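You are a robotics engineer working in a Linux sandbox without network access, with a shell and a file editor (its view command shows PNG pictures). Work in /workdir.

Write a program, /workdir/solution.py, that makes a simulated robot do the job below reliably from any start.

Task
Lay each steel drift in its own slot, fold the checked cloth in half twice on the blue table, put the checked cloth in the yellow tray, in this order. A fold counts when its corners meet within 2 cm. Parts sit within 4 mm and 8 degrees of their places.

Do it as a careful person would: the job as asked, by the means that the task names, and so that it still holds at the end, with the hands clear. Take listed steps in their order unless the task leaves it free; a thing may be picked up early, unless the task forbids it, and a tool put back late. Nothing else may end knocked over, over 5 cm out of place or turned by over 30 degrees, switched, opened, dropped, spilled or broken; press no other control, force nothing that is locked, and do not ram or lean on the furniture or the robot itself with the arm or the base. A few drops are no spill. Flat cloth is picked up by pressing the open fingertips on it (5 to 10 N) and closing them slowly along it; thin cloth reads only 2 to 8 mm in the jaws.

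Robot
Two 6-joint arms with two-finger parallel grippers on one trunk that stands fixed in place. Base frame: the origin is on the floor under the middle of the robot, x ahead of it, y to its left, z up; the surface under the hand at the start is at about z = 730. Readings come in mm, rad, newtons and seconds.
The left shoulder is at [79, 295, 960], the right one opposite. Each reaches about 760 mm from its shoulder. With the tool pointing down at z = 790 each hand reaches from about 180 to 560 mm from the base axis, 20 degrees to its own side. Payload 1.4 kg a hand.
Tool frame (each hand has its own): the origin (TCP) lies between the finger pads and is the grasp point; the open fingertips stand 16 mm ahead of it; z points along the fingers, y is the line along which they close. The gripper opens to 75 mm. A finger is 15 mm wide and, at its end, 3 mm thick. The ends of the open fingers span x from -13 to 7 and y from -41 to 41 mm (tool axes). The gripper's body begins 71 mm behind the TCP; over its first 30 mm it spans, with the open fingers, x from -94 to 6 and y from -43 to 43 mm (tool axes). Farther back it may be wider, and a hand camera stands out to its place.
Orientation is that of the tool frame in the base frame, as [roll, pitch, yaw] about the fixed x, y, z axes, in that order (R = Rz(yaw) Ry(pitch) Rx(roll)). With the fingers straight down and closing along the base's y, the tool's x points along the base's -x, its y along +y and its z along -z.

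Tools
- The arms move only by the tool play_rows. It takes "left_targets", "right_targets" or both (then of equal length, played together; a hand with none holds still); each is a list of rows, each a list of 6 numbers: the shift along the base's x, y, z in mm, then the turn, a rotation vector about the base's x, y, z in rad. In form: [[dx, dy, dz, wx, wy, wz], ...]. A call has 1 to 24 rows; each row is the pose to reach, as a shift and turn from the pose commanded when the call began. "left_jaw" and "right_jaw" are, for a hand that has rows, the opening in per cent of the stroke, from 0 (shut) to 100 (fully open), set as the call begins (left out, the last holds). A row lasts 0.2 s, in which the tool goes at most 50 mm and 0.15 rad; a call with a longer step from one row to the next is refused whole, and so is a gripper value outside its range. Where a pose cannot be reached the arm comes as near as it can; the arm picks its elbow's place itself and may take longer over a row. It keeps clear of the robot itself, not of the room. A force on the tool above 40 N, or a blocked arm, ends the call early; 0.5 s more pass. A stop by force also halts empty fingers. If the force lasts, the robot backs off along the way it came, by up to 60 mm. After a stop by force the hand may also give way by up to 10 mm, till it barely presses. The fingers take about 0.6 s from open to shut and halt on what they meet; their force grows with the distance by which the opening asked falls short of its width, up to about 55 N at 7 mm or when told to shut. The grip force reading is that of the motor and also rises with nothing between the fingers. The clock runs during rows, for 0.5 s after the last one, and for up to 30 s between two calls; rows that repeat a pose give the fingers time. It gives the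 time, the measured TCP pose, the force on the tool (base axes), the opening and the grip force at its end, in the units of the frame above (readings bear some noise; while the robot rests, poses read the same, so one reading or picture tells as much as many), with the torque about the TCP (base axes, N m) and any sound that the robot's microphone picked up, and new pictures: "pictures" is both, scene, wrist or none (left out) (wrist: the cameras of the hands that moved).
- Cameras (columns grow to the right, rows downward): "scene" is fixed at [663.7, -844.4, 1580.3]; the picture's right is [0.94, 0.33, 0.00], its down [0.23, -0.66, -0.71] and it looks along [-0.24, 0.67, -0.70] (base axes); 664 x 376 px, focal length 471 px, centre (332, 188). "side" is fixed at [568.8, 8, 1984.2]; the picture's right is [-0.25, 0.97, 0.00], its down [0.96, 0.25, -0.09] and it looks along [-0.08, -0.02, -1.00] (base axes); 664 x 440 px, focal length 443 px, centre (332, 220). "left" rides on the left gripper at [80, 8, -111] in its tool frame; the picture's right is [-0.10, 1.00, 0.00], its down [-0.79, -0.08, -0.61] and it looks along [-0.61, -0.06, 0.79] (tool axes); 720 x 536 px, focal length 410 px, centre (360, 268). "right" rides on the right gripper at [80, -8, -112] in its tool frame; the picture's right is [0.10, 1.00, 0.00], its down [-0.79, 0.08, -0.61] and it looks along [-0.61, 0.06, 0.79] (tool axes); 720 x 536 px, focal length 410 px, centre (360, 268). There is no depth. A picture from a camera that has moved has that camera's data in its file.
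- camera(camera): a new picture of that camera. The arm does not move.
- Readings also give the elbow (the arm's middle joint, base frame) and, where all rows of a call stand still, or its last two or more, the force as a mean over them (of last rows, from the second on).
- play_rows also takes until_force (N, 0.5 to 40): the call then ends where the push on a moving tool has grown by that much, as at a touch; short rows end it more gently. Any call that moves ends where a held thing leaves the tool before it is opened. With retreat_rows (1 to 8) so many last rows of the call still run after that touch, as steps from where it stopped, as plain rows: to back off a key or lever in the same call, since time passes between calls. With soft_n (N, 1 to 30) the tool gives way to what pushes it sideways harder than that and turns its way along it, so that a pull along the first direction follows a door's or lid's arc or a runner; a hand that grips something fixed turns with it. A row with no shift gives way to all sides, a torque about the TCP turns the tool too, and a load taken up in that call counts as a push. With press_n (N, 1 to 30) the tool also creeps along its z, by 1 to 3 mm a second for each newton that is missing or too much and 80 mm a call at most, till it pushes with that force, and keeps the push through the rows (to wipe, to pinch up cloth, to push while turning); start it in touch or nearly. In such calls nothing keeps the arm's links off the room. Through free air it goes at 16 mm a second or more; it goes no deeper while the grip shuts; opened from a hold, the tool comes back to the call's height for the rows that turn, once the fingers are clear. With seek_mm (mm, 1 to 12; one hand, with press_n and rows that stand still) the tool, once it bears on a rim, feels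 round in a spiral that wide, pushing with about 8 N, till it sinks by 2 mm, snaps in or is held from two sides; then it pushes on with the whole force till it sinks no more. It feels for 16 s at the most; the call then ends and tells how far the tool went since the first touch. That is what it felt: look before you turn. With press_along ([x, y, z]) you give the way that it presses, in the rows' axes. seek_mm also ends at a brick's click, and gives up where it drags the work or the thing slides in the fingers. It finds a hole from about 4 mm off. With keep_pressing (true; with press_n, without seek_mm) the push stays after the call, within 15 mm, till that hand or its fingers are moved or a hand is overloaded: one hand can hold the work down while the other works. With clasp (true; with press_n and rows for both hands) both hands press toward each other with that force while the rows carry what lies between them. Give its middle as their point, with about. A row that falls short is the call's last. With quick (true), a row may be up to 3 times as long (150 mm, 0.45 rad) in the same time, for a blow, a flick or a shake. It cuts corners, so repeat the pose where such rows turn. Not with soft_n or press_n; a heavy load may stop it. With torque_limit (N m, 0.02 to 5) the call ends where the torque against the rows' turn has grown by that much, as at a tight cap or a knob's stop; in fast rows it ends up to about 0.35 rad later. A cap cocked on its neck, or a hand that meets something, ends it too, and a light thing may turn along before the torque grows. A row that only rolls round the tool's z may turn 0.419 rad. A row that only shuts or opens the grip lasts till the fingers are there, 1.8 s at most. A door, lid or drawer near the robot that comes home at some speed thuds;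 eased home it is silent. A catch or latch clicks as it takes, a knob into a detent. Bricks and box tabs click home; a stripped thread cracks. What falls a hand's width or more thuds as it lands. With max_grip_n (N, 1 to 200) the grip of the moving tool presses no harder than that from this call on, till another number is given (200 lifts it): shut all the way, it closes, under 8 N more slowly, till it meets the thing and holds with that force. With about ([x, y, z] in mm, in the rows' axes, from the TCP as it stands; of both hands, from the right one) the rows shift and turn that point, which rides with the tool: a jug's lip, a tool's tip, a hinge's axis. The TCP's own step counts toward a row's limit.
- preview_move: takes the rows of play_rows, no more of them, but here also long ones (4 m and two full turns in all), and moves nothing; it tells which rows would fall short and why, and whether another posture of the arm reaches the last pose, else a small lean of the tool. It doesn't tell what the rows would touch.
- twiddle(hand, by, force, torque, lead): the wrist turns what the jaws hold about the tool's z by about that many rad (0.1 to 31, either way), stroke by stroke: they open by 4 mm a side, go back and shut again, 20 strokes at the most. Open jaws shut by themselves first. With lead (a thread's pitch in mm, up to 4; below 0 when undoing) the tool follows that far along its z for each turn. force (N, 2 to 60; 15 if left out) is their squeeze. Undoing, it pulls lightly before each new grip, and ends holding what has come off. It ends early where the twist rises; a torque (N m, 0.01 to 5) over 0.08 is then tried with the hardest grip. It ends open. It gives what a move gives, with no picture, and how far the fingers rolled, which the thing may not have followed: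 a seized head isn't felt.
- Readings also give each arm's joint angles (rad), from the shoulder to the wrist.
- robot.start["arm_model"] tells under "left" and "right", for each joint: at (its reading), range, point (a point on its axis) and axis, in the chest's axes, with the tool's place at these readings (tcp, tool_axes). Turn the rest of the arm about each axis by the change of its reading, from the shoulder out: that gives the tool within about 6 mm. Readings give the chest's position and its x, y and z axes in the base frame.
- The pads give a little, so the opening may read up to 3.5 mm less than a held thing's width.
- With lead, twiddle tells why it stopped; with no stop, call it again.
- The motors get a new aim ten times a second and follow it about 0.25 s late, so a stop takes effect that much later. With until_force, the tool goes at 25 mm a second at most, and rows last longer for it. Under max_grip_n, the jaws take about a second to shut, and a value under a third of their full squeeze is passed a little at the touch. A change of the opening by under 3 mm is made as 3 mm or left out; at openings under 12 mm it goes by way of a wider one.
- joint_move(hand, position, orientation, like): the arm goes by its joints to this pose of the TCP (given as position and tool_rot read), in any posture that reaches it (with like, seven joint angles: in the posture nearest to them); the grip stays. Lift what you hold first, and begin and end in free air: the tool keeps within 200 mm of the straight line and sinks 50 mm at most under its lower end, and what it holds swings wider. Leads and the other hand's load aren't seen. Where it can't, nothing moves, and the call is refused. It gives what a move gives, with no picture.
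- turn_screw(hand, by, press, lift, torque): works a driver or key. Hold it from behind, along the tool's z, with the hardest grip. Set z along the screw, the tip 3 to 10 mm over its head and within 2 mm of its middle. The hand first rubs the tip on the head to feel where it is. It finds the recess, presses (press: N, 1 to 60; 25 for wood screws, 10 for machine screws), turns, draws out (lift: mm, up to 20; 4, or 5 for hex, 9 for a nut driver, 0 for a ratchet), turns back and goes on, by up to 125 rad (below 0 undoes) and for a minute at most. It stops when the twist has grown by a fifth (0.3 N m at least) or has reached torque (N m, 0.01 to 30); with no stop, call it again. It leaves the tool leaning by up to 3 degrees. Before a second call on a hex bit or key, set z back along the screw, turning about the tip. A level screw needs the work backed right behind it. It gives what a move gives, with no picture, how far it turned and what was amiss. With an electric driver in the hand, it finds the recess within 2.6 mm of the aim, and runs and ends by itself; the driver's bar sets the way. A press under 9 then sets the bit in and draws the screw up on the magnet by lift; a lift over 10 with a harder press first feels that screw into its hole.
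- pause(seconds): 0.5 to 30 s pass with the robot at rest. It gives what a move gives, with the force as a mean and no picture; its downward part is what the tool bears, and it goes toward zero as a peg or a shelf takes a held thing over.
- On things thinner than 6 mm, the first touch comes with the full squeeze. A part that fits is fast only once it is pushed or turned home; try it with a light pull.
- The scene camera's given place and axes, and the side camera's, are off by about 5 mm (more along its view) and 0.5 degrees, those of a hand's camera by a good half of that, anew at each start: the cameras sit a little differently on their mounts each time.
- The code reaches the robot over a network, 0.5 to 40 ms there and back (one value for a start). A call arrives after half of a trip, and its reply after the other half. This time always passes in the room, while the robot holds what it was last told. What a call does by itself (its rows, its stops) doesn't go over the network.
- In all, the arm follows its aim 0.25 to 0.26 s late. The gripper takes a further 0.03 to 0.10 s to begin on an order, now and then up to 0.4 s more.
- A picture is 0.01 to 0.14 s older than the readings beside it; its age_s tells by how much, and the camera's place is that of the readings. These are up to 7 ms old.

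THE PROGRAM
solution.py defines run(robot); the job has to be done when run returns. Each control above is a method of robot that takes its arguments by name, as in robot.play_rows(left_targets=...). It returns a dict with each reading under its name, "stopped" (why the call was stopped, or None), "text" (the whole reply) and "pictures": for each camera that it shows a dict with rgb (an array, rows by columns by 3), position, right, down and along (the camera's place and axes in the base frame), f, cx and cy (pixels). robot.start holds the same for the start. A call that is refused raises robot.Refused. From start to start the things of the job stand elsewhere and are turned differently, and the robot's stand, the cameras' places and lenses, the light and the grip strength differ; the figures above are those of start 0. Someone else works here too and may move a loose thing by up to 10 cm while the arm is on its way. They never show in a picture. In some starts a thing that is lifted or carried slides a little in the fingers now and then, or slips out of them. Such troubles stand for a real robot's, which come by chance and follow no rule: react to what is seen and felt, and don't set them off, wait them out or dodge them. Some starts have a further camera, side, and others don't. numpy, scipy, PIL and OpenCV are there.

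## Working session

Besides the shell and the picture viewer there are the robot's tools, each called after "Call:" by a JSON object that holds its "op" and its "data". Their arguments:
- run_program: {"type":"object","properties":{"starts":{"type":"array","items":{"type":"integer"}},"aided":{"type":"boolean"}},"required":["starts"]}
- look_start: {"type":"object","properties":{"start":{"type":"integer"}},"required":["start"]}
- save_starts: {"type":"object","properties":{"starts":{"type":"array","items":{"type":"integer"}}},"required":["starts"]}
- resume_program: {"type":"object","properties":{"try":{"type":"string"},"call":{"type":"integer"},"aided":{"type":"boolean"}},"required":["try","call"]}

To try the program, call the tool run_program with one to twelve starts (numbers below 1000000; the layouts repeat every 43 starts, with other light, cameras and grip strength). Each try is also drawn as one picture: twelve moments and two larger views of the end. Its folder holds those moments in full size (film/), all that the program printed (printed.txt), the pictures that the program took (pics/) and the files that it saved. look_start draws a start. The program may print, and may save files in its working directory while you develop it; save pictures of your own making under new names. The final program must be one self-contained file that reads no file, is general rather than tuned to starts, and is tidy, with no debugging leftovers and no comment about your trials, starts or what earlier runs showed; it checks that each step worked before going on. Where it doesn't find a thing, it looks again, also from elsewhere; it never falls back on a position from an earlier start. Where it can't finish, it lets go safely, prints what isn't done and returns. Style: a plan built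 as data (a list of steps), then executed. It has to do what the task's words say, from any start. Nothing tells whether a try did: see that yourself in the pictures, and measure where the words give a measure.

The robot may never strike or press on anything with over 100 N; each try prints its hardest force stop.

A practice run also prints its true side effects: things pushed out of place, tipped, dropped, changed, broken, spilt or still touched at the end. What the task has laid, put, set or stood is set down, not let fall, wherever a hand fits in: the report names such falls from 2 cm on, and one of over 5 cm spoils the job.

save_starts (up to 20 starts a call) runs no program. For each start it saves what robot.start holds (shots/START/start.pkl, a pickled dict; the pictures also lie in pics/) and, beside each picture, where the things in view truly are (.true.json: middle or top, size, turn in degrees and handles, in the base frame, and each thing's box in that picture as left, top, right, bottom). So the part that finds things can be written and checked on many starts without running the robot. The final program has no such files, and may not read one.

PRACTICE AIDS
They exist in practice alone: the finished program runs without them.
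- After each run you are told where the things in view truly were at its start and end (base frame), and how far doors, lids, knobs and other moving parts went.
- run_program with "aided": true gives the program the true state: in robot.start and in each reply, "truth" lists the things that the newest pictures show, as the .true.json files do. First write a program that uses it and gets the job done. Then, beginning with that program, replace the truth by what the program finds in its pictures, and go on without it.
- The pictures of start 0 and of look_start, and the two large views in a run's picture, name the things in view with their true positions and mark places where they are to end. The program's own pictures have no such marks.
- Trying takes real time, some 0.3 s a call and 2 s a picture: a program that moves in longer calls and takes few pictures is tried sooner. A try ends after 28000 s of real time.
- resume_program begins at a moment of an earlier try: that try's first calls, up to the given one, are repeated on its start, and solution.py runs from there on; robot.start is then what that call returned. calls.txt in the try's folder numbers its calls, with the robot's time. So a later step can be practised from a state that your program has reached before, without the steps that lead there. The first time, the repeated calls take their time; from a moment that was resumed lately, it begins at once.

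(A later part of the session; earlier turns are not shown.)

View /workdir/dev/m1.png

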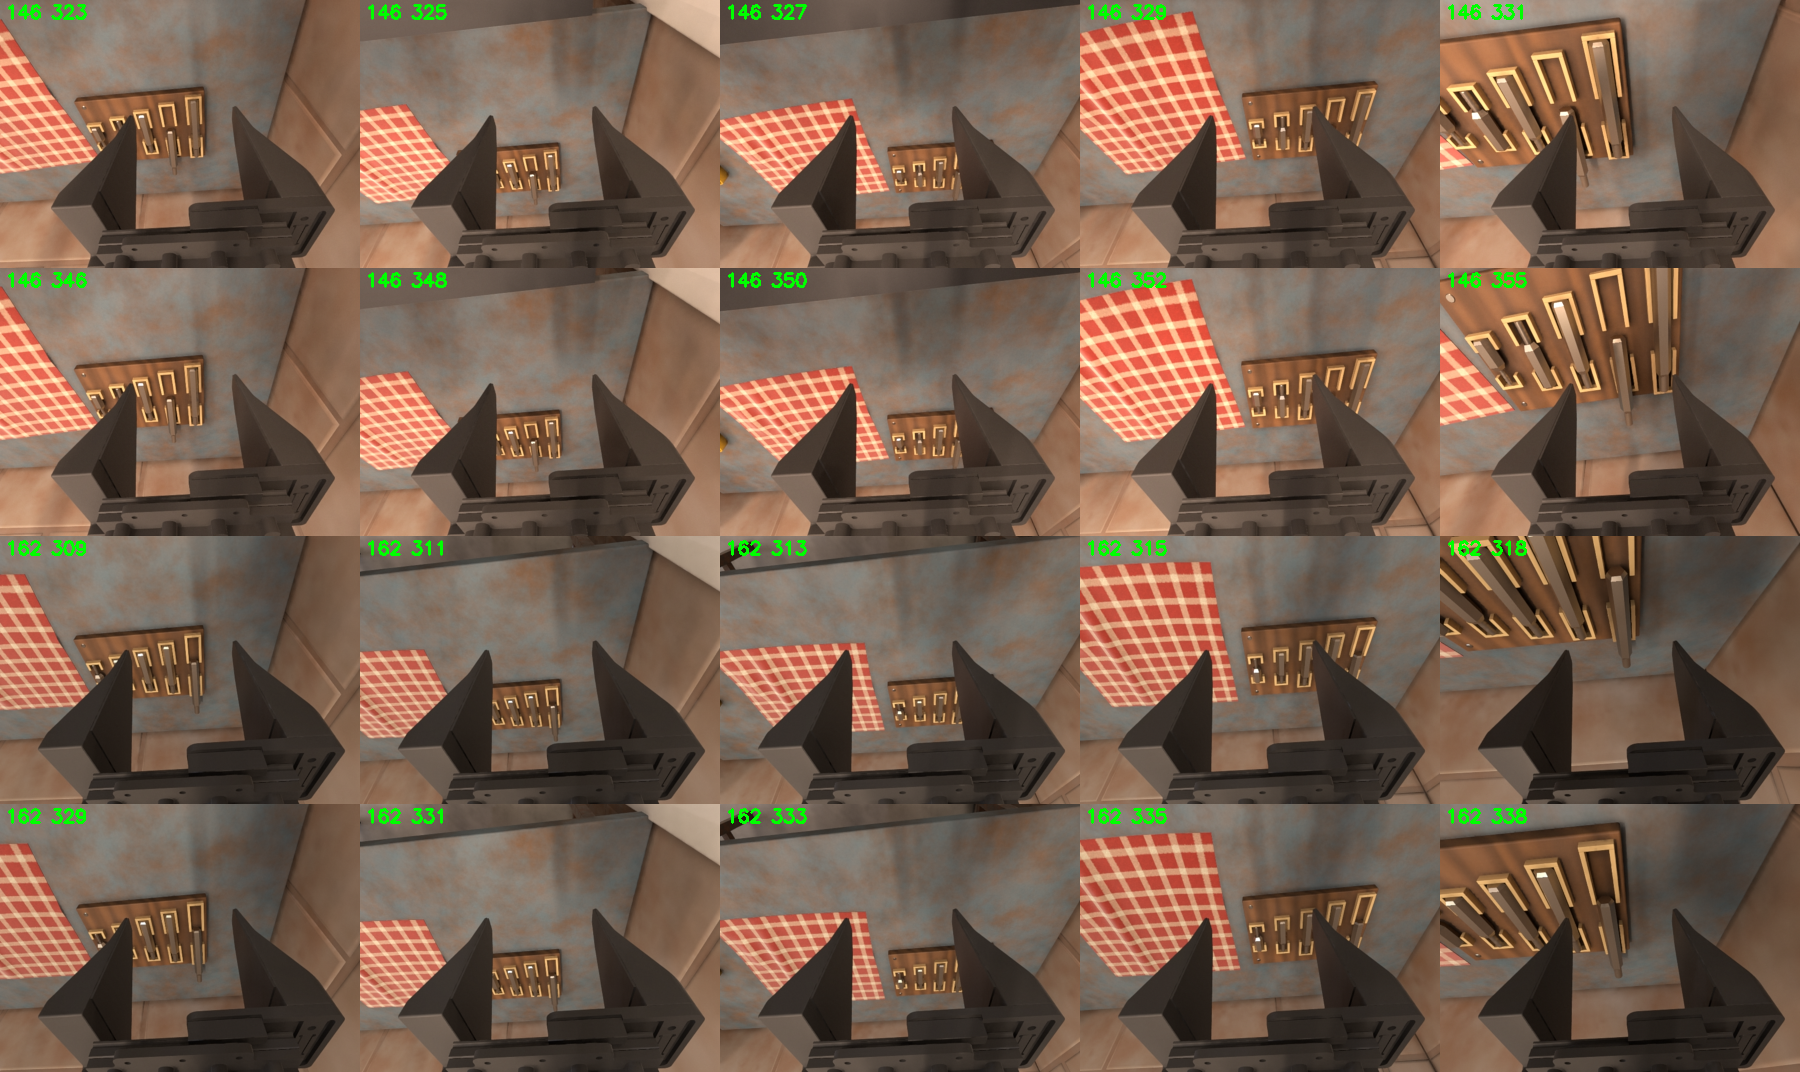

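```bash
cd /workdir; wc -l src/*; cat src/65_fold.py
```

```text
  230 src/10_geom.py
  124 src/20_table.py
  367 src/30_arm.py
   37 src/40_survey.py
  180 src/50_board.py
  311 src/55_drifts.py
  112 src/60_cloth.py
  416 src/65_fold.py
   45 src/90_plan.py
 1822 total


# ---------------------------------------------------------------- folding

INSET, GAP, ROOM = 22.0, 9.0, 25.0
STRIP_YAW = -1.3
OPEN, STRIP, PACKET = np.array([[1, 1], [0.5, 1], [0.5, 0.5]]) * CLOTH

# How a hem is taken: its thickness, the hands' opening and tilt, their push on the table and the first squeeze, and the
# right jaw's reading with every layer in it. How it is laid: at what height, with what allowances along the fold's
# way and across it, and where it is patted flat.
Hem = namedtuple("Hem", "thick span tilt force squeeze full low spare skew pats", defaults=[None] * 5)
SINGLE_HEM = Hem(thick=1, span=60, tilt=0.0, force=9, squeeze=7, full=1.0, low=3, spare=-3, skew=-5, pats=())
DOUBLE_HEM = Hem(thick=3, span=62, tilt=0.47, force=8, squeeze=60, full=5.3, low=7, spare=2, skew=0, pats=(18, 33))
LAST_FOLD = Hem(thick=7, span=50, tilt=0.0, force=7, squeeze=60)


class Track(namedtuple("Track", "start way tilt", defaults=[0.0])):
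    """A line on the table, along which the fingers close; they are swung across it by tilt."""

    def point(self, along, aside=0.0):
        return self.start + along * toward(self.way) + aside * toward(self.way + np.pi / 2)

    def moved(self, along, aside=0.0, turn=0.0):
        return Track(self.point(along, aside), self.way + turn, self.tilt)

    def under(self, arm):
        """The track moved so as to start at this arm's fingertips."""
        return self._replace(start=arm.pose(TIP)[:2])

    def hand(self, arm, along, height, lean=0.0, swing=0.0, level=False):
        """The pose with the fingertips over this point, swung along the track by lean and away from the shoulder
        by swing; if level, only across the track."""
        yaw = wrap(self.way + np.pi / 2 + 0.6 * arm.side, np.pi) - 0.6 * arm.side
        tip = at(self.point(along), TABLE + height + 6 * np.sin(self.tilt))
        away = yaw if level else heading(tip - arm.points[0])
        R = (rot(at(toward(away - np.pi / 2), 0) * swing) @ rot(at(toward(self.way - np.pi / 2), 0) * lean)
             @ hand_pose(UP, yaw, self.tilt).R)
        dip = 0 if level else abs(R[2, 1]) * arm.opening / 2
        return Pose(tip + UP * dip - R @ TIP, R)


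def side_track(patch, turn, tilt=0.0):
    """The track that enters a patch at the middle of a side, heading this many quarter turns left of its yaw."""
    return Track(patch.centre, patch.yaw + turn * np.pi / 2, tilt).moved(-patch.size[turn % 2] / 2)


def under_hands(tracks):
    return {arm: track.under(arm) for arm, track in tracks.items()}


class Laundry:
    """The cloth and the tray."""

    def __init__(self, rig, bench):
        self.rig, self.bench = rig, bench
        self.tray = self.cloth = None

    @property
    def front(self):
        """How near the robot a hem may lie."""
        return max(self.rig.table.near_corner[0] + 40, 290)

    # ---- looking

    def views(self, *looks):
        """The scene, and a look by each of these arms at its spot."""
        rig, views = self.rig, []
        for arm, spot in looks:
            views.append(rig.look_at(arm, at(spot, TABLE), FAR_FOCUS))
            rig.park(arm)
        rig.park(*rig.arms)
        scene = rig.scene()
        rig.table.add(scene)
        return [scene] + [view for view in views if view]

    def find(self, *sizes):
        """The cloth; the hands look as well unless the scene shows it in about one of these sizes."""
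        table = self.rig.table
        cloth = patch_of(cloth_mask(table, *self.views()))
        if not any(resembles(cloth, size, 25) for size in sizes):
            centre = cloth.centre if cloth else table.near_corner + [230, 450]
            looks = [(arm, [max(centre[0] - 90, 330), centre[1] + 70 * arm.side]) for arm in self.rig.arms]
            cloth = patch_of(cloth_mask(table, *self.views(*looks)))
        if not cloth:
            raise Trouble("the cloth is not to be seen")
        dbg('cloth', *cloth)
        return cloth

    def find_tray(self):
        table = self.rig.table
        tray = tray_in(table, *self.views())
        for guess in ([250, 130], [130, 130], [370, 130]):
            spot = tray.centre if tray else table.near_corner + guess
            tray = tray_in(table, *self.views((self.rig.right, spot - [35, 0])))
            dbg('tray', *(tray or ()))
            if tray and norm(tray.centre - spot) < 25:
                self.tray = tray
                return
        raise Trouble("the tray is not to be seen")

    def votes(self, view):
        """A plan view that is 1 where the picture shows cloth, and -1 where it shows anything else."""
        cloth, _, shown = cloth_marks(self.rig.table, view, TABLE + 2)
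        return (shown * (2.0 * cloth - 1)).astype(np.float32)

    @staticmethod
    def corner(votes, track, side, depth=75):
        """The track moved so as to enter square to the hem, inset from the corner that the votes show
        on its left (side 1) or right; None if they show no such corner."""
        along, aside = np.meshgrid(np.arange(depth, -50, -1.0), np.arange(-110, 50.0), indexing="ij")
        fits = []
        for turn in np.arange(-0.3, 0.31, 0.015):
            frame = track.moved(0, side * INSET, turn)
            grid = sample(votes, cell_of(frame.point(along[..., None], side * aside[..., None])))
            errors = np.maximum(grid, 0).sum() - grid.cumsum(0).cumsum(1) + 0.7 * np.hypot(along, aside)
            best = np.unravel_index(errors.argmin(), errors.shape)
            fits.append((errors[best], frame.moved(along[best] - 0.5, side * (aside[best] + 0.5 - INSET))))
        errors, found = min(fits, key=lambda fit: fit[0])
        dbg('corner', errors, found.start - track.start, found.way - track.way)
        return found if errors < 900 else None

    def far_hem(self, far, width, depth):
        """The track that enters the far hem at its middle, as the hands see it: each its own corner, if it can."""
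        self.rig.stay(self.rig.arms, 1, pictures="wrist")
        votes, ends = [self.votes(arm.view(self.rig.pictures[arm.name])) for arm in self.rig.arms], []
        for side, own, other in ((-1, *votes), (1, *votes[::-1])):
            guess = far.moved(0, side * (width / 2 - INSET))
            ends.append((self.corner(np.where(own == 0, other / 2, own), guess, side, depth) or guess).start)
        found = Track(np.mean(ends, 0), heading(ends[0] - ends[1]) + np.pi / 2, far.tilt)
        dbg('bottom', (found.start - far.start) @ rot(UP * far.way)[:2, :2] * -1, found.way - far.way, norm(ends[0] - ends[1]))
        return found

    def left_behind(self, arm, track):
        """How much of the ground where a lifted hem lay still shows cloth."""
        votes = self.votes(arm.view(self.rig.pictures[arm.name]))
        along, aside = np.meshgrid(np.arange(-26, -9.0), np.arange(-25, 26.0))
        return sample(np.maximum(votes, 0), cell_of(track.point(along[..., None], aside[..., None]))).mean()

    # ---- moving along tracks

    def poses(self, tracks, along, height, lean=0.0, level=False):
        """Each hand on its track, swung as little as its reach asks."""
        poses = {}
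        for arm, track in tracks.items():
            choices = (track.hand(arm, along, height, lean, swing, level)
                       for swing in sorted(np.arange(-6, 17) / 20, key=abs))
            poses[arm] = next((pose for pose in choices if self.rig.reaches(arm, pose)), None)
            if poses[arm] is None:
                raise Trouble(f"the cloth is out of the {arm.name} arm's reach")
        return poses

    def follow(self, stops, **options):
        return self.rig.move({arm: [stop[arm] for stop in stops] for arm in stops[0]}, **options)

    def go(self, tracks, *rows, pace=15, **options):
        return self.follow([self.poses(tracks, *row) for row in rows], pace=pace, **options)

    # ---- sliding

    def with_room(self, cloth):
        """The patch moved sideways as far as it needs to keep off the board and the tray."""
        board = self.bench.board
        rims = np.vstack([rim_of(Patch(board.p[:2], board.yaw, BOARD_SIZE, 1.0)), rim_of(self.tray)])
        shift = max(np.arange(-120.0, 121, 4), key=lambda y: min(gap_to(cloth, rims - [0, y]), ROOM) - 0.1 * abs(y))
        return cloth._replace(centre=cloth.centre + [0, shift])

    def drag(self, steps, height, force, level=False):
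        """Set the fingertips on the cloth, draw them through these tracks and lift them straight off."""
        rig = self.rig
        rig.press(self.poses(steps[0], 0, height, 0, level), -force * UP)
        self.follow([self.poses(step, 0, height, 0, level) for step in steps[1:]], pace=10, hold=2, force=-force * UP)
        here = under_hands(steps[-1])
        rig.press(self.poses(here, 0, height, 0, level), -force * UP)
        self.go(here, (0, height + 18, 0, level), (0, 90, 0, level))

    def slide(self, cloth, goal, yaw, lead=0.0):
        """Slide the cloth under the tips of both hands, which stand lead ahead of its middle."""
        steps = []
        far, near = self.rig.arms[::-1 if yaw >= 0 else 1]
        for t in np.linspace(0, 1, 7):
            there = cloth._replace(centre=cloth.centre + (goal - cloth.centre) * [np.sin(t * np.pi / 2), t],
                                   yaw=cloth.yaw + (yaw - cloth.yaw) * t)
            there = self.with_room(there) if t else there
            across = Track(there.centre, there.yaw).moved(lead)
            steps.append({near: across._replace(tilt=0.23 * abs(there.yaw)).moved(0, near.side * (110 + 3 * t)),
                          far: across.moved(0, far.side * (110 + 3 * t), far.side * np.pi / 2)})
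        dbg('slide to', there.centre, there.yaw)
        self.go(steps[0], (0, 70), (0, 25), pace=25, jaw=0, max_grip_n=10)
        self.rig.settle(self.poses(steps[0], 0, 15), 2, 1)
        self.drag(steps, 3, 3)

    def twist(self, packet, goal, turn, floor=0.0):
        """Slide and turn the folded cloth under the right hand's open fingers."""
        arm = self.rig.right
        steps = [{arm: Track(packet.centre + (goal - packet.centre) * t, np.pi / 2 + 0.45 + turn * (t - 0.5))}
                 for t in np.linspace(0, 1, 7)]
        self.rig.travel(arm, self.poses(steps[0], 0, 70, 0, True)[arm], jaw=STROKE)
        self.go(steps[0], (0, floor + 30, 0, True), (0, floor + 10, 0, True), hold=1)
        self.drag(steps, floor + 5, 2.5, True)

    def square_up(self, cloth):
        """Bring the open cloth between the board and the tray, its hem square to the robot."""
        for _ in range(3):
            place = np.array([self.front + CLOTH / 2 + 15, cloth.centre[1]])
            goal = self.with_room(cloth._replace(centre=place, yaw=0.0))
            ahead, aside = cloth.centre - goal.centre
            if abs(cloth.yaw) < 0.07 and abs(aside) < 14 and ahead > -25:
                break
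            self.slide(cloth, goal.centre, 0.0, -np.clip(ahead, 0, 60))
            cloth = self.find(OPEN)
        return cloth

    def turn_strip(self, strip):
        """Turn the once folded cloth till its right end faces the robot."""
        place = np.array([self.front + 165, 20])
        for _ in range(3):
            if strip.size[0] > strip.size[1]:
                if abs(strip.yaw - np.pi / 2 - STRIP_YAW) < 0.15 and strip.centre[0] > place[0] - 18:
                    break
                strip = strip._replace(yaw=strip.yaw - np.pi / 2, size=strip.size[::-1])
            self.slide(strip, place, STRIP_YAW)
            truth('fold1', self.rig)
            strip = self.find(STRIP[::-1])
        return strip

    # ---- folding

    def scoop(self, tracks, hem):
        """Take the hem where each track starts: one finger scrapes along the table while the other holds the cloth
        down. Returns the tracks, starting at the closed fingers, and how much cloth each hand has taken."""
        rig, arms, span = self.rig, list(tracks), hem.span
        middle, height, lean = span / 2 - GAP, 1 + hem.thick / 2, hem.thick / span
        goals, above = (self.poses(tracks, middle, height + rise, lean, True) for rise in (0, 12))
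        self.go(tracks, (middle, height + 30, lean, True), (middle, height + 12, lean, True), pace=20, hold=1, jaw=span)
        rig.settle(above, 1.5, 2)
        for rows in (5, 8, 8):
            if not rig.press(goals, -hem.force * UP, rows=rows):
                break
        taken = {arm: (arm.pose(TIP)[:2] - track.start) @ toward(track.way) + span / 2 for arm, track in tracks.items()}
        rig.stay(arms, 12 if hem.squeeze < 8 else 6, jaw=0, max_grip_n=hem.squeeze)
        rig.press({arm: Pose(at(arm.pose.p, goal.p[2]), goal.R) for arm, goal in goals.items()}, -UP)
        rig.stay(arms, 3)
        rig.stay(arms, 3, jaw=0, max_grip_n=60)
        held = under_hands(tracks)
        self.go(held, (2, 25, lean), (8, 60, lean), pace=12, hold=1, pictures="wrist")
        return held, taken

    def take_corners(self, near, width, hem):
        """Lift the near corners. Returns what scoop does, or None if they are not both in the hands."""
        rig = self.rig
        tracks = {arm: near.moved(0, arm.side * (width / 2 - INSET)) for arm in rig.arms}
        for arm, pose in self.poses(tracks, 0, 70, 0.0, True).items():
            rig.travel(arm, pose, jaw=hem.span, max_grip_n=200)
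        seen = [self.corner(self.votes(rig.look(arm)), track, arm.side) for arm, track in tracks.items()]
        if not all(seen) or abs(norm(seen[0].start - seen[1].start) + 2 * INSET - width) > 15:
            dbg('T no corners')
            return None
        held, taken = self.scoop({arm: near._replace(start=track.start) for arm, track in zip(rig.arms, seen)}, hem)
        behind = max(self.left_behind(arm, track) for arm, track in held.items())
        dbg('T scoop', *[int(v) for v in taken.values()], 'jaws', *[arm.opening for arm in rig.arms], 'behind', behind)
        truth('lifted', rig)
        if rig.left.opening > 1 and rig.right.opening > hem.full and behind < 0.15:
            return held, taken
        self.go(held, (0, 30), (-10, 14), pace=12, hold=1)
        rig.stay(rig.arms, 5, jaw=hem.span)
        self.go(held, (-15, 35), (-10, 90))
        truth('fold1', rig)
        return None

    def carry_over(self, near, width, hem, held, taken):
        """Carry the lifted corners to just above the far ones. Returns the tracks that start there."""
        rig = self.rig
        left, right = (held[arm].start for arm in rig.arms)
        half, near = norm(left - right) / 2 + 2, near._replace(start=(left + right) / 2)

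        def over(far):
            slant = hem.skew * half * 2 / CLOTH
            return {arm: far.moved(taken[arm] + hem.spare - arm.side * slant, hem.skew - arm.side * half)
                    for arm in rig.arms}

        back = min((max(self.front - 30, 290) - min(left[0], right[0])) / np.cos(near.way), 15)
        self.go({arm: near.moved(0, arm.side * half) for arm in rig.arms}, (back / 2, 100), (back, 150), hold=1)
        truth('high', rig)
        far = self.far_hem(near.moved(back + 234 - np.mean(list(taken.values())), 0, np.pi), width, 60)
        self.go(over(far), (125, 108), (92, 95), (58, 80), hold=1)
        truth('spread', rig)
        for pull in (0, 5, 9):
            if min(arm.opening for arm in rig.arms) < 1:
                raise Trouble("the cloth has slipped out of the fingers")
            far = self.far_hem(far, width, 40)
            bed = over(far)
            self.go(bed, (28 - pull, 55), (15 - pull, 40), (6 - pull, 27), (1, hem.low + 9, -0.1), pace=12, hold=1)
            rig.settle(self.poses(bed, 1, hem.low + 9, -0.1), 1.5, 2)
            truth('landed', rig)
            before, far = far, self.far_hem(far, width, 35)
            dragged = (before.start - far.start) @ toward(far.way)
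            if pull == 9 or dragged < 11:
                return bed
            dbg('T dragged', dragged)
            self.go(bed, (10, 40))
            self.go(over(far), (28, 55), (50, 80), hold=1)

    def lay_hem(self, bed, hem):
        """Let the hem unroll while the near finger pins the cloth down, and pat it flat."""
        rig, low = self.rig, hem.low
        self.go(bed, (0, low, -0.1))
        rig.press(self.poses(bed, -2, low, -0.1), -4 * UP, rows=2)
        truth('pinned', rig)
        rig.press(self.poses(bed, -2 - hem.span / 2, low + 3, -0.1), -4 * UP, rows=2, jaw=hem.span)
        rig.stay(rig.arms, 3)
        truth('opened', rig)
        here = under_hands(bed)
        rig.press(self.poses(here, 0, low, -0.1), -UP, rows=2)
        rows = [(0, low + 12, -0.1)]
        for ahead in hem.pats:
            rows += [(2 - ahead, low + 14, -0.1)] + [(-ahead, low - 2, -0.1)] * 3 + [(-ahead, low + 14, -0.1)]
        self.go(here, *rows, (rows[-1][0] - 20, low + 25), (rows[-1][0] - 20, 80), pace=12)

    def fold(self, cloth, width, hem):
        """Lay the near corners on the far ones. False if they were not taken, and the cloth is as it was."""
        near = side_track(cloth, 0, hem.tilt)
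        grips = self.take_corners(near, width, hem)
        if grips:
            self.lay_hem(self.carry_over(near, width, hem, *grips), hem)
        return bool(grips)

    def check(self, size):
        """The cloth, which must now have about this size."""
        cloth = self.find(size)
        if abs(np.sort(cloth.size) - np.sort(size)).max() > 50:
            raise Trouble("the cloth does not lie folded in half")
        return cloth

    def first_fold(self):
        for _ in range(4):
            if self.fold(self.square_up(self.find(OPEN)), CLOTH, SINGLE_HEM):
                truth('fold1', self.rig)
                self.cloth = self.check(STRIP)
                return
        raise Trouble("the cloth's hem cannot be taken up")

    def second_fold(self):
        for full in (DOUBLE_HEM.full, DOUBLE_HEM.full, 3.0, 3.0, 3.0):
            strip = self.turn_strip(self.cloth)
            if self.fold(strip, strip.size[1], DOUBLE_HEM._replace(full=full)):
                truth('fold2', self.rig)
                self.cloth = self.check(PACKET)
                return
            self.cloth = self.find(STRIP[::-1])
        raise Trouble("the folded cloth's end cannot be taken up")

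    # ---- putting away

    def turn_packet(self):
        """Slide the folded cloth round till its last fold faces the tray."""
        self.find_tray()
        goal = [np.clip(self.tray.centre[0], self.front + 90, 440), self.tray.centre[1] + TRAY / 2 + 135 + CLOTH / 4]
        self.twist(self.cloth, np.array(goal), np.pi / 2 - self.cloth.yaw)
        truth('fold2', self.rig)
        self.cloth = self.check(PACKET)

    def take_fold(self, packet):
        """Push one finger under the fold that faces the tray, close on it and lift it."""
        rig, arm = self.rig, self.rig.right
        way, lean, span = {arm: side_track(packet, 1)}, 0.96, LAST_FOLD.span
        ahead, rise = span / 2 * np.cos(lean), (span / 2 + 3) * np.sin(lean)
        rig.travel(arm, self.poses(way, -25, 90, 0.3, True)[arm], jaw=span, max_grip_n=200)
        self.go(way, (ahead - 25, rise + 35, lean, True), (ahead - 22, rise + 8, lean, True), hold=1)
        rig.settle(self.poses(way, ahead - 22, rise + 8, lean, True), 1.5, 2)
        rig.press(self.poses(way, ahead - 20, rise, lean, True), -2 * UP)
        self.go(way, (ahead - 18, rise + 2, lean, True), (ahead + 18, rise + 2, lean, True), pace=8, hold=2)
        rig.press(self.poses(under_hands(way), 4 - ahead, 6, lean, True), -2 * UP, jaw=0, max_grip_n=60)
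        rig.stay([arm], 3)
        truth('shut', rig)
        way = under_hands(way)
        self.go(way, (0, 25, lean, True), (-5, 65, 0.8, True), pace=12, hold=1)
        truth('lifted', rig)

    def pinch_fold(self, packet):
        """Take a fold that lies too flat for a finger to get under it."""
        arm = self.rig.right
        way = {arm: side_track(packet, 1)}
        self.rig.travel(arm, self.poses(way, 0, 80, 0.0, True)[arm], jaw=LAST_FOLD.span, max_grip_n=200)
        self.scoop(way, LAST_FOLD)
        truth('lifted', self.rig)

    def lay_in_tray(self):
        """Draw the held cloth over the rim, lay it down and let go."""
        arm = self.rig.right
        bed = Track(self.tray.centre, self.tray.yaw + np.pi / 2).moved(-55)
        swung = self.poses({arm: bed}, 0, 22, 0.1)[arm].R[:2, 2] @ toward(bed.way + np.pi / 2)
        bed, rim = {arm: bed.moved(0, -60 * swung)}, TRAY / 2 + 55
        self.go(bed, (rim + 50, 75, 0.7), (rim - 25, 80, 0.7))
        self.go(bed, (60, 62, 0.45), (10, 35, 0.2), (0, 22, 0.1), pace=12, hold=1)
        truth('laid', self.rig)
        self.rig.stay([arm], 5, jaw=28)
        self.go(bed, (-6, 42, 0.05), (-8, 70), (0, 120), pace=12)

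    def put_away(self):
        arm = self.rig.right
        for take in (self.take_fold, self.pinch_fold) * 3:
            if gap_to(self.tray, [self.cloth.centre]) < 0:
                self.twist(self.cloth, self.tray.centre, 0.0, TRAY_FLOOR)
            else:
                take(self.cloth)
                if arm.opening > 1:
                    self.lay_in_tray()
            view = self.rig.look_at(arm, at(self.tray.centre - [35, 0], TABLE), FAR_FOCUS)
            seen = view and patch_of(cloth_mask(self.rig.table, view, z=TABLE + 14))
            dbg('T seen', *(seen or ()), 'off', (seen.centre - self.tray.centre) if seen else None)
            self.cloth = seen if seen and gap_to(self.tray, [seen.centre]) < 0 else self.find(PACKET)
            truth('end', self.rig)
            if gap_to(self.tray, [self.cloth.centre]) < 40 - TRAY / 2:
                return
        raise Trouble("the cloth will not go into the tray")
```

```bash
cd /workdir; cat src/55_drifts.py; cat src/90_plan.py
```

```text
# ---------------------------------------------------------------- handling the drifts

NEAR_FOCUS, MID_FOCUS, FAR_FOCUS = np.array([[-24.0, 0, 94], [-40, 0, 150], [-45, 0, 220]])
CARRY = TABLE + 42


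def dip_of(drift):
    """The slope at which a drift goes into its slot."""
    return 0.01 + 15 / drift.length


def spine(drift, pose, count=7):
    return pose(np.linspace(-0.5, 0.5, count)[:, None] * [drift.length, 0, 0])


def aligned(hand, held, centre, axis):
    """The hand pose nearest to this one that puts the held drift's middle at centre, along the line axis."""
    now = (hand * held).R[:, 0]
    turn = np.cross(now, axis * np.sign(now @ axis))
    R = rot(unit(turn) * np.arcsin(norm(turn))) @ hand.R
    return Pose(centre - R @ held.p, R)


class Workbench:
    """The board and the drifts, worked by the left hand."""

    def __init__(self, rig):
        self.rig, self.arm = rig, rig.left
        self.loose, self.laid = {}, []
        self.board = self.cloth = None

    def find_board(self):
        for focus in (MID_FOCUS, FAR_FOCUS, NEAR_FOCUS):
            self.rig.park(*self.rig.arms)
            scene = self.rig.scene()
            self.cloth = cv2.dilate(cloth_mask(self.rig.table, scene).astype(np.uint8), disk(5)) > 0
            board = spot_board(self.rig.table, scene)[1]
            view = self.rig.look_at(self.arm, board.p, focus)
            if view:
                camera, _, contrast = fit_board(view, board, [6, 6, 0.5, 0.001, 0.001, 0.03])
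                if contrast > 0.55:
                    board = view.pose * camera.inv() * board
                    self.board = flat_pose(at(board.p, SLOT_FLOOR), board.yaw)
                    return
        raise Trouble("the board with the slots is not to be seen")

    def slot(self, drift):
        return self.board * flat_pose([0, drift.slot, HEX_FLAT], 0)

    def without_laid(self, view):
        view = copy.copy(view)
        view.hidden = view.hidden.copy()
        for drift in self.laid:
            cover(view, drift, self.slot(drift), view.hidden)
        return view

    def without_board(self, view, solids):
        view = self.without_laid(view)
        for solid in view.project(self.board(solids)):
            fill(view.hidden, solid)
        view.hidden = cv2.dilate(view.hidden, disk(1))
        return view

    def steel(self, view, seen):
        """Whether this is grey steel, rather than an empty slot that feigns a drift's outline."""
        board = self.board([[x, y, 0] for x in (-60, -10, 0, 10, 60) for y in range(-108, 109, 4)])
        body = seen.pose([[x, 0, 3] for x in np.linspace(5, seen.drift.length - 30, 25) - seen.drift.length / 2])
        wood, metal = (sample(warmth(view.log), view.project(points))[view.shows(points)] for points in (board, body))
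        return len(wood) < 30 or len(metal) < 5 or np.percentile(wood, 70) - np.median(metal) > 0.22

    def recognise(self, view, bar, length):
        seen = identify(self.without_laid(view), bar, length, [drift for drift in DRIFTS if drift not in self.laid])
        return seen if seen and (bar.p[2] < SLOT_FLOOR or self.steel(view, seen)) else None

    def slot_in(self, view, drift, pose, spread):
        """The slot of a drift that is at this pose, where the picture shows it; None if it does not."""
        hidden = cv2.dilate(cover(view, drift, pose, self.without_laid(view).hidden), disk(2))
        camera, _, contrast = fit_board(view, self.board, np.repeat([2.5, 0.008], 3) * spread, hidden)
        return view.pose * camera.inv() * self.slot(drift) if contrast > 0.55 else None

    def survey(self, effort):
        """Look over the left part of the table for loose drifts; with more effort from elsewhere and farther round."""
        rig, table = self.rig, self.rig.table
        corner = np.array([table.near_corner[0], table.far_corner[1]])
        spots = [corner + spot for spot in ((200, -170), (60, -160), (60, -320), (200, -330))]
        spots += [self.board.p[:2] + [0, y] for y in (-70, 70)] * (effort > 0)
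        spots += [corner + (x, -480) for x in (220, 80)] * (effort > 1)
        yaws = np.roll([0.0, -0.6, 0.6], -effort)
        views = [rig.look_at(self.arm, at(spot, TABLE), MID_FOCUS if effort % 2 else FAR_FOCUS, yaws) for spot in spots]
        views = [self.without_laid(view) for view in views if view]
        top = table.holds(PLAN_VIEW, -25) & (PLAN_VIEW[..., :2] < table.far_corner - 18).all(2)
        on_board = (abs(self.board.inv()(PLAN_VIEW)[..., :2]) < BOARD_SIZE / 2 + 25).all(2)
        box = [[[x, y, z] for x in (-87, 87) for y in (-117, 117) for z in (-16, 1)]]
        self.loose = {}
        for allowed, z, solids in ((top & ~self.cloth, TABLE, box), (on_board, SLOT_FLOOR + 4, BRACKET_BLOCKS),
                                   (self.cloth & (effort > 0), TABLE + 1, box)):
            for bar, length in spot_bars([self.without_board(view, solids) for view in views], allowed, z + HEX_FLAT):
                if len(self.loose) + len(self.laid) == len(DRIFTS) and all(
                        seen.evidence > seen.drift.length for seen in self.loose.values()):
                    return
                around = bar([[x, y, 0] for x in np.linspace(-length / 2 - 12, length / 2 + 12, 5) for y in (-9, 9)])
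                view = max(views, key=lambda view: view.shows(around).sum() - norm(view.pose.p - bar.p) / 100)
                self.note(self.recognise(view, bar, length))

    def note(self, seen):
        if seen and seen.evidence > getattr(self.loose.get(seen.drift), "evidence", 0):
            self.loose[seen.drift] = seen

    def find(self, drift):
        """The drift as a close look shows it just now."""
        for effort in range(-1, 4):
            if effort >= 0:
                self.survey(effort)
                dbg('survey', effort, [(d.name, round(s.evidence / d.length, 1)) for d, s in self.loose.items()])
            if drift in self.loose:
                pose = self.loose.pop(drift).pose
                yaws = sorted(wrap(pose.yaw + np.array([0, np.pi])), key=abs)
                view = self.rig.look_at(self.arm, pose.p, NEAR_FOCUS,
                                        [yaw + turn for turn in (0, -0.4, 0.4, 1.2, -1.2) for yaw in yaws])
                seen = view and self.recognise(view, flat_pose(pose.p, pose.yaw), drift.length)
                dbg('hover', drift.name, seen and (seen.drift.name, round(seen.contrast, 2), round(seen.evidence / seen.drift.length, 1)))
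                if seen and seen.drift is drift:
                    return seen
                self.note(seen)
        raise Trouble(f"the {drift.name} drift is not to be found")

    def slot_tilts(self, drift):
        """Tilts at which the hand may take this drift so as to reach its slot."""
        slot = self.slot(drift)
        return [tilt - dip_of(drift) for tilt in np.arange(0.35, 0.82, 0.05) if self.rig.reaches(
            self.arm, tips_at(slot.p + [6, 0, 20], wrap(slot.yaw, np.pi), tilt), bend=0.75)][:4]

    def grasp(self, pose, tilts, skews=(0.0,)):
        """A hand pose that takes a drift lying at this pose, by choice with its butt toward the camera."""
        point = pose([-5, 0, 0])
        for skew in skews:
            for yaw in pose.yaw + skew + np.array([0, np.pi]):
                for tilt in tilts:
                    hand = tips_at(at(point, max(point[2] - HEX_FLAT, TABLE) + 6 * abs(np.sin(tilt))), yaw, tilt)
                    if self.rig.reaches(self.arm, hand, hand.shifted(UP * 45)):
                        return hand
        return None

    def room(self, hand):
        """The gap that the lowered fingers leave to the board and to the other drifts."""
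        tips = hand([[x, y, TIP[2]] for x in (-12, 0, 12) for y in (-26, -20, 20, 26)])
        gaps = [norm((spine(drift, seen.pose, 25)[:, None] - tips)[..., :2]).min() - HEX_CORNER
                for drift, seen in self.loose.items()]
        if tips[:, 2].min() < SLOT_FLOOR - 3:
            gaps.append((abs(self.board.inv()(tips)[:, :2]) - BOARD_SIZE / 2).max(1).min())
        return min(gaps + [2.5])

    def holds(self):
        return 9 < self.arm.opening < 24

    def pick(self, seen, hand):
        """Take the drift and lift it. Returns its pose in the hand, or None."""
        rig, arm, across = self.rig, self.arm, hand.R[:, 1]
        aside = max(np.arange(-15, 16), key=lambda aside: self.room(hand.shifted(across * aside)) - 0.2 * abs(aside))
        hand = hand.shifted(across * aside)
        dbg('aside', aside)
        rig.travel(arm, hand.shifted(UP * 45), hand.shifted(UP * 22), jaw=40, hold=1)
        rig.settle({arm: hand.shifted(UP * 22)}, 1.5, 2)
        rig.move({arm: [hand.shifted(UP * 5)]}, pace=8)
        rig.press({arm: hand}, -1.5 * UP)
        for side in np.array([1, -1]) * (np.sign(aside) or 1):
            if arm.pose.p[2] > hand.p[2] + 6:
                rig.press({arm: hand}, across * side * 5 - UP * 2)
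                rig.press({arm: Pose(at(arm.pose.p, hand.p[2]), hand.R)}, -2.5 * UP)
        if arm.pose.p[2] > hand.p[2] + 6:
            return None
        rig.stay([arm], 5, jaw=0, max_grip_n=200)
        if not self.holds():
            return None
        held = arm.pose.inv() * seen.pose
        held = aligned(held, flat_pose([0, 0, 0], 0), held.p * [1, 0, 1], unit(held.R[:, 0] * [1, 0, 1]))
        arm.load = 0.018 * (seen.drift.length - 26)
        hand = Pose(at(arm.pose.p, hand.p[2]), hand.R)
        rig.move({arm: [hand.shifted(UP * max(CARRY + HEX_FLAT - seen.pose.p[2], 22))]}, pace=15)
        return held if self.holds() else None

    def let_go(self):
        arm = self.arm
        arm.load = 0.0
        self.rig.play({arm: [arm.read] * 2})
        self.rig.stay([arm], 4, jaw=max(30, arm.opening + 8))
        self.rig.move({arm: [arm.pose.shifted(UP * np.clip(TABLE + 75 - arm.pose.p[2], 10, 50))]}, pace=12)

    def set_down(self, pose):
        """Carry what is held to where the hand has this pose, and stand it on the table."""
        self.rig.travel(self.arm, pose.shifted(UP * (CARRY - TABLE)), pace=25)
        if self.holds():
            self.rig.move({self.arm: [pose.shifted(UP * 5)]}, pace=8)
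            self.rig.press({self.arm: pose}, -1.5 * UP)

    def turn_round(self, seen):
        """Move a drift that lies awkwardly to a free place where it can be taken for its slot."""
        drift, table = seen.drift, self.rig.table
        hand = self.grasp(seen.pose, (0.2, 0.1, 0.3, 0.0, 0.4, -0.1, 0.5, 0.6, -0.2, -0.3), (0, 0.2, -0.2, 0.45, -0.45))
        if hand is None:
            raise Trouble(f"the {drift.name} drift is out of reach")
        others = np.vstack([spine(other, s.pose) for other, s in self.loose.items()]
                           + [PLAN_VIEW[self.cloth][::20], self.board(BRACKET_BLOCKS[:, 0])])
        places = [flat_pose([table.near_corner[0] + x, table.far_corner[1] - y, TABLE + HEX_FLAT], yaw)
                  for x in (90, 130, 170) for y in range(130, 380, 40) for yaw in (0, -0.7, 0.7, -1.4, 1.4)]
        tilts = self.slot_tilts(drift)
        for place in sorted(places, key=lambda place: -min(norm(spine(drift, place)[:, None] - others).min(), 70)):
            turn = place.yaw - heading(-hand.R[:, 0])
            lying = flat_pose(place.p, seen.pose.yaw + turn)
            goal = lying * flat_pose(seen.pose.p, seen.pose.yaw).inv() * hand
            if self.rig.reaches(self.arm, goal, goal.shifted(UP * 45)) and self.grasp(lying, tilts):
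                if self.pick(seen, hand):
                    self.set_down(goal)
                    self.loose[drift] = seen._replace(pose=lying)
                return self.let_go()
        raise Trouble(f"there is no room to turn the {drift.name} drift")

    def insert(self, drift, held):
        """Carry the held drift to its slot, dip its near end in and draw it to the slot's end."""
        rig, arm, slot = self.rig, self.arm, self.slot(drift)
        hand = flat_pose([0, 0, 0], wrap(slot.yaw, np.pi) - heading(-arm.pose.R[:, 0])) * arm.pose
        ahead, dip = np.sign(slot.R[0, 0]), dip_of(drift)

        def goal(along, lift):
            sloped = aligned(hand, held, slot([ahead * along, 0, 0]), slot.R @ [ahead * np.cos(dip), 0, np.sin(dip)])
            tip = (sloped * held)([drift.length / 2, 0, 0])[2] - drift.pin
            lowest = min((sloped * held)(drift_corners(drift))[..., 2].min(), tip)
            return sloped.shifted(UP * (slot.p[2] - HEX_FLAT + lift - lowest))

        above = goal(6, CARRY - SLOT_FLOOR - 3)
        if not rig.reaches(arm, above, goal(5, 0), bend=0.4):
            return False
        rig.travel(arm, above, pace=25, hold=2)
        for spread in (1, 2, 3):
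            if not self.holds():
                return False
            view = rig.snap(arm)
            seen = max((fit_drift(view, drift, arm.pose * held * Pose([0, 0, 0], rot([roll, 0, 0])),
                                  [3, 0.5, 1.5, 0.1, 0.04, 0.01], spread) for roll in (0, np.pi / 6)),
                       key=lambda sighting: sighting.evidence)
            found = self.slot_in(view, drift, seen.pose, spread)
            dbg('ins', drift.name, seen.contrast, bool(found), (arm.pose * held).step_to(seen.pose) * DEG)
            slot = found or slot
            if found and seen.contrast > 0.42:
                held = arm.pose.inv() * seen.pose
                break
        if not rig.reaches(arm, goal(5, 10), goal(5, 0), bend=0.35):
            return False
        rig.move({arm: [goal(5, 10), goal(5, 0)]}, pace=5, hold=1)
        for along, pull, weight in ((4, 0, 2), (-1.4, 4, 1.5), (-1.4, 5, 0.5)):
            if self.holds():
                rig.press({arm: goal(along, 0)}, slot.R @ [-ahead * pull, 0, -weight], rows=3)
        return True

    def seated(self, drift):
        """Whether a look at its slot shows the drift lying flat in it."""
        if drift in self.laid:
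            self.laid.remove(drift)
        for yaws in ((0, -0.4, 0.4), (0.5, -0.5, 0)):
            view = self.rig.look_at(self.arm, self.slot(drift).p, NEAR_FOCUS, yaws)
            slot = view and self.slot_in(view, drift, self.slot(drift), 1.5)
            if not slot:
                continue
            fits = [fit_drift(view, drift, slot * flat_pose([0, 0, 0], turn) * pose,
                              [3.5 if pose.p.any() else 1.5, 1, 0.02, 0.002, 0.0002, 0.015], above=slot.p[2] - 1)
                    for pose in resting_poses(drift) for turn in (0, np.pi)]
            flat, best = (max(some, key=lambda sighting: sighting.contrast) for some in (fits[:2], fits))
            dbg('seated', drift.name, flat.contrast, best.contrast, slot.inv()(flat.pose.p))
            if not self.steel(view, best):
                return False
            if flat.contrast > max(0.55, best.contrast - 0.03) and norm(flat.pose.p - slot.p) < 3.2:
                self.laid.append(drift)
                return True
        if slot and best.contrast > 0.5:
            self.loose[drift] = best
        return False

    def attempt(self, drift, insist):
        """One try at getting a drift into its slot. Unless told to insist, one that lies awkwardly is left."""
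        seen = self.find(drift)
        hand = self.grasp(seen.pose, self.slot_tilts(drift))
        if hand is None and not insist:
            self.loose[drift] = seen
            return True
        if hand is None:
            self.turn_round(seen)
            return False
        held = self.pick(seen, hand)
        dbg('picked', bool(held), self.arm.opening)
        inserted = held and self.insert(drift, held)
        if held and not inserted and self.holds():
            self.set_down(hand)
        self.let_go()
        return bool(inserted) and self.seated(drift)

    def lay(self, drift, insist):
        if drift in self.laid and self.seated(drift):
            return
        trouble = Trouble(f"the {drift.name} drift will not go into its slot")
        for _ in range(8 if insist else 2):
            try:
                if self.attempt(drift, insist):
                    return
            except Trouble as error:
                trouble = error
                dbg('trouble', error)
                self.rig.put_down(self.arm)
        if insist:
            raise trouble


# ---------------------------------------------------------------- the job

def plan_for(rig):
    """The steps of the job: what each achieves, what does it, and with what."""
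    bench = Workbench(rig)
    laundry = Laundry(rig, bench)
    return [
        ("locate the hands on the table", calibrate, rig),
        ("find the board with the slots", bench.find_board),
        *[(f"lay the {drift.name} drift if it lies handy", bench.lay, drift, False) for drift in DRIFTS[::-1]],
        *[(f"see the {drift.name} drift into its slot", bench.lay, drift, True) for drift in DRIFTS[::-1]],
        ("find the tray", laundry.find_tray),
        ("fold the cloth once", laundry.first_fold),
        ("fold the cloth again", laundry.second_fold),
        ("turn the folded cloth to the tray", laundry.turn_packet),
        ("put the cloth in the tray", laundry.put_away),
        ("take the hands clear", rig.park, *rig.arms),
    ]


def give_up(rig):
    """Set down whatever the hands hold and take them clear, as far as that can be done."""
    for action, arm in itertools.product((rig.put_down, rig.park), rig.arms):
        try:
            action(arm)
        except (Trouble, rig.robot.Refused) as error:
            print(f"The {arm.name} hand stays where it is: {error}.")


def run(robot):
    rig = Rig(robot)
    plan = plan_for(rig)
    for index, (aim, action, *arguments) in enumerate(plan):
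        try:
            action(*arguments)
            dbg('step', index, aim)
        except Exception as error:
            dbg('T FAILED', repr(error), traceback.format_exc())
            print(f"Could not {aim}: {error}.")
            give_up(rig)
            print("Not done:", "; ".join(step[0] for step in plan[index:]))
            return
    print("The drifts lie in their slots, and the folded cloth lies in the tray.")
```

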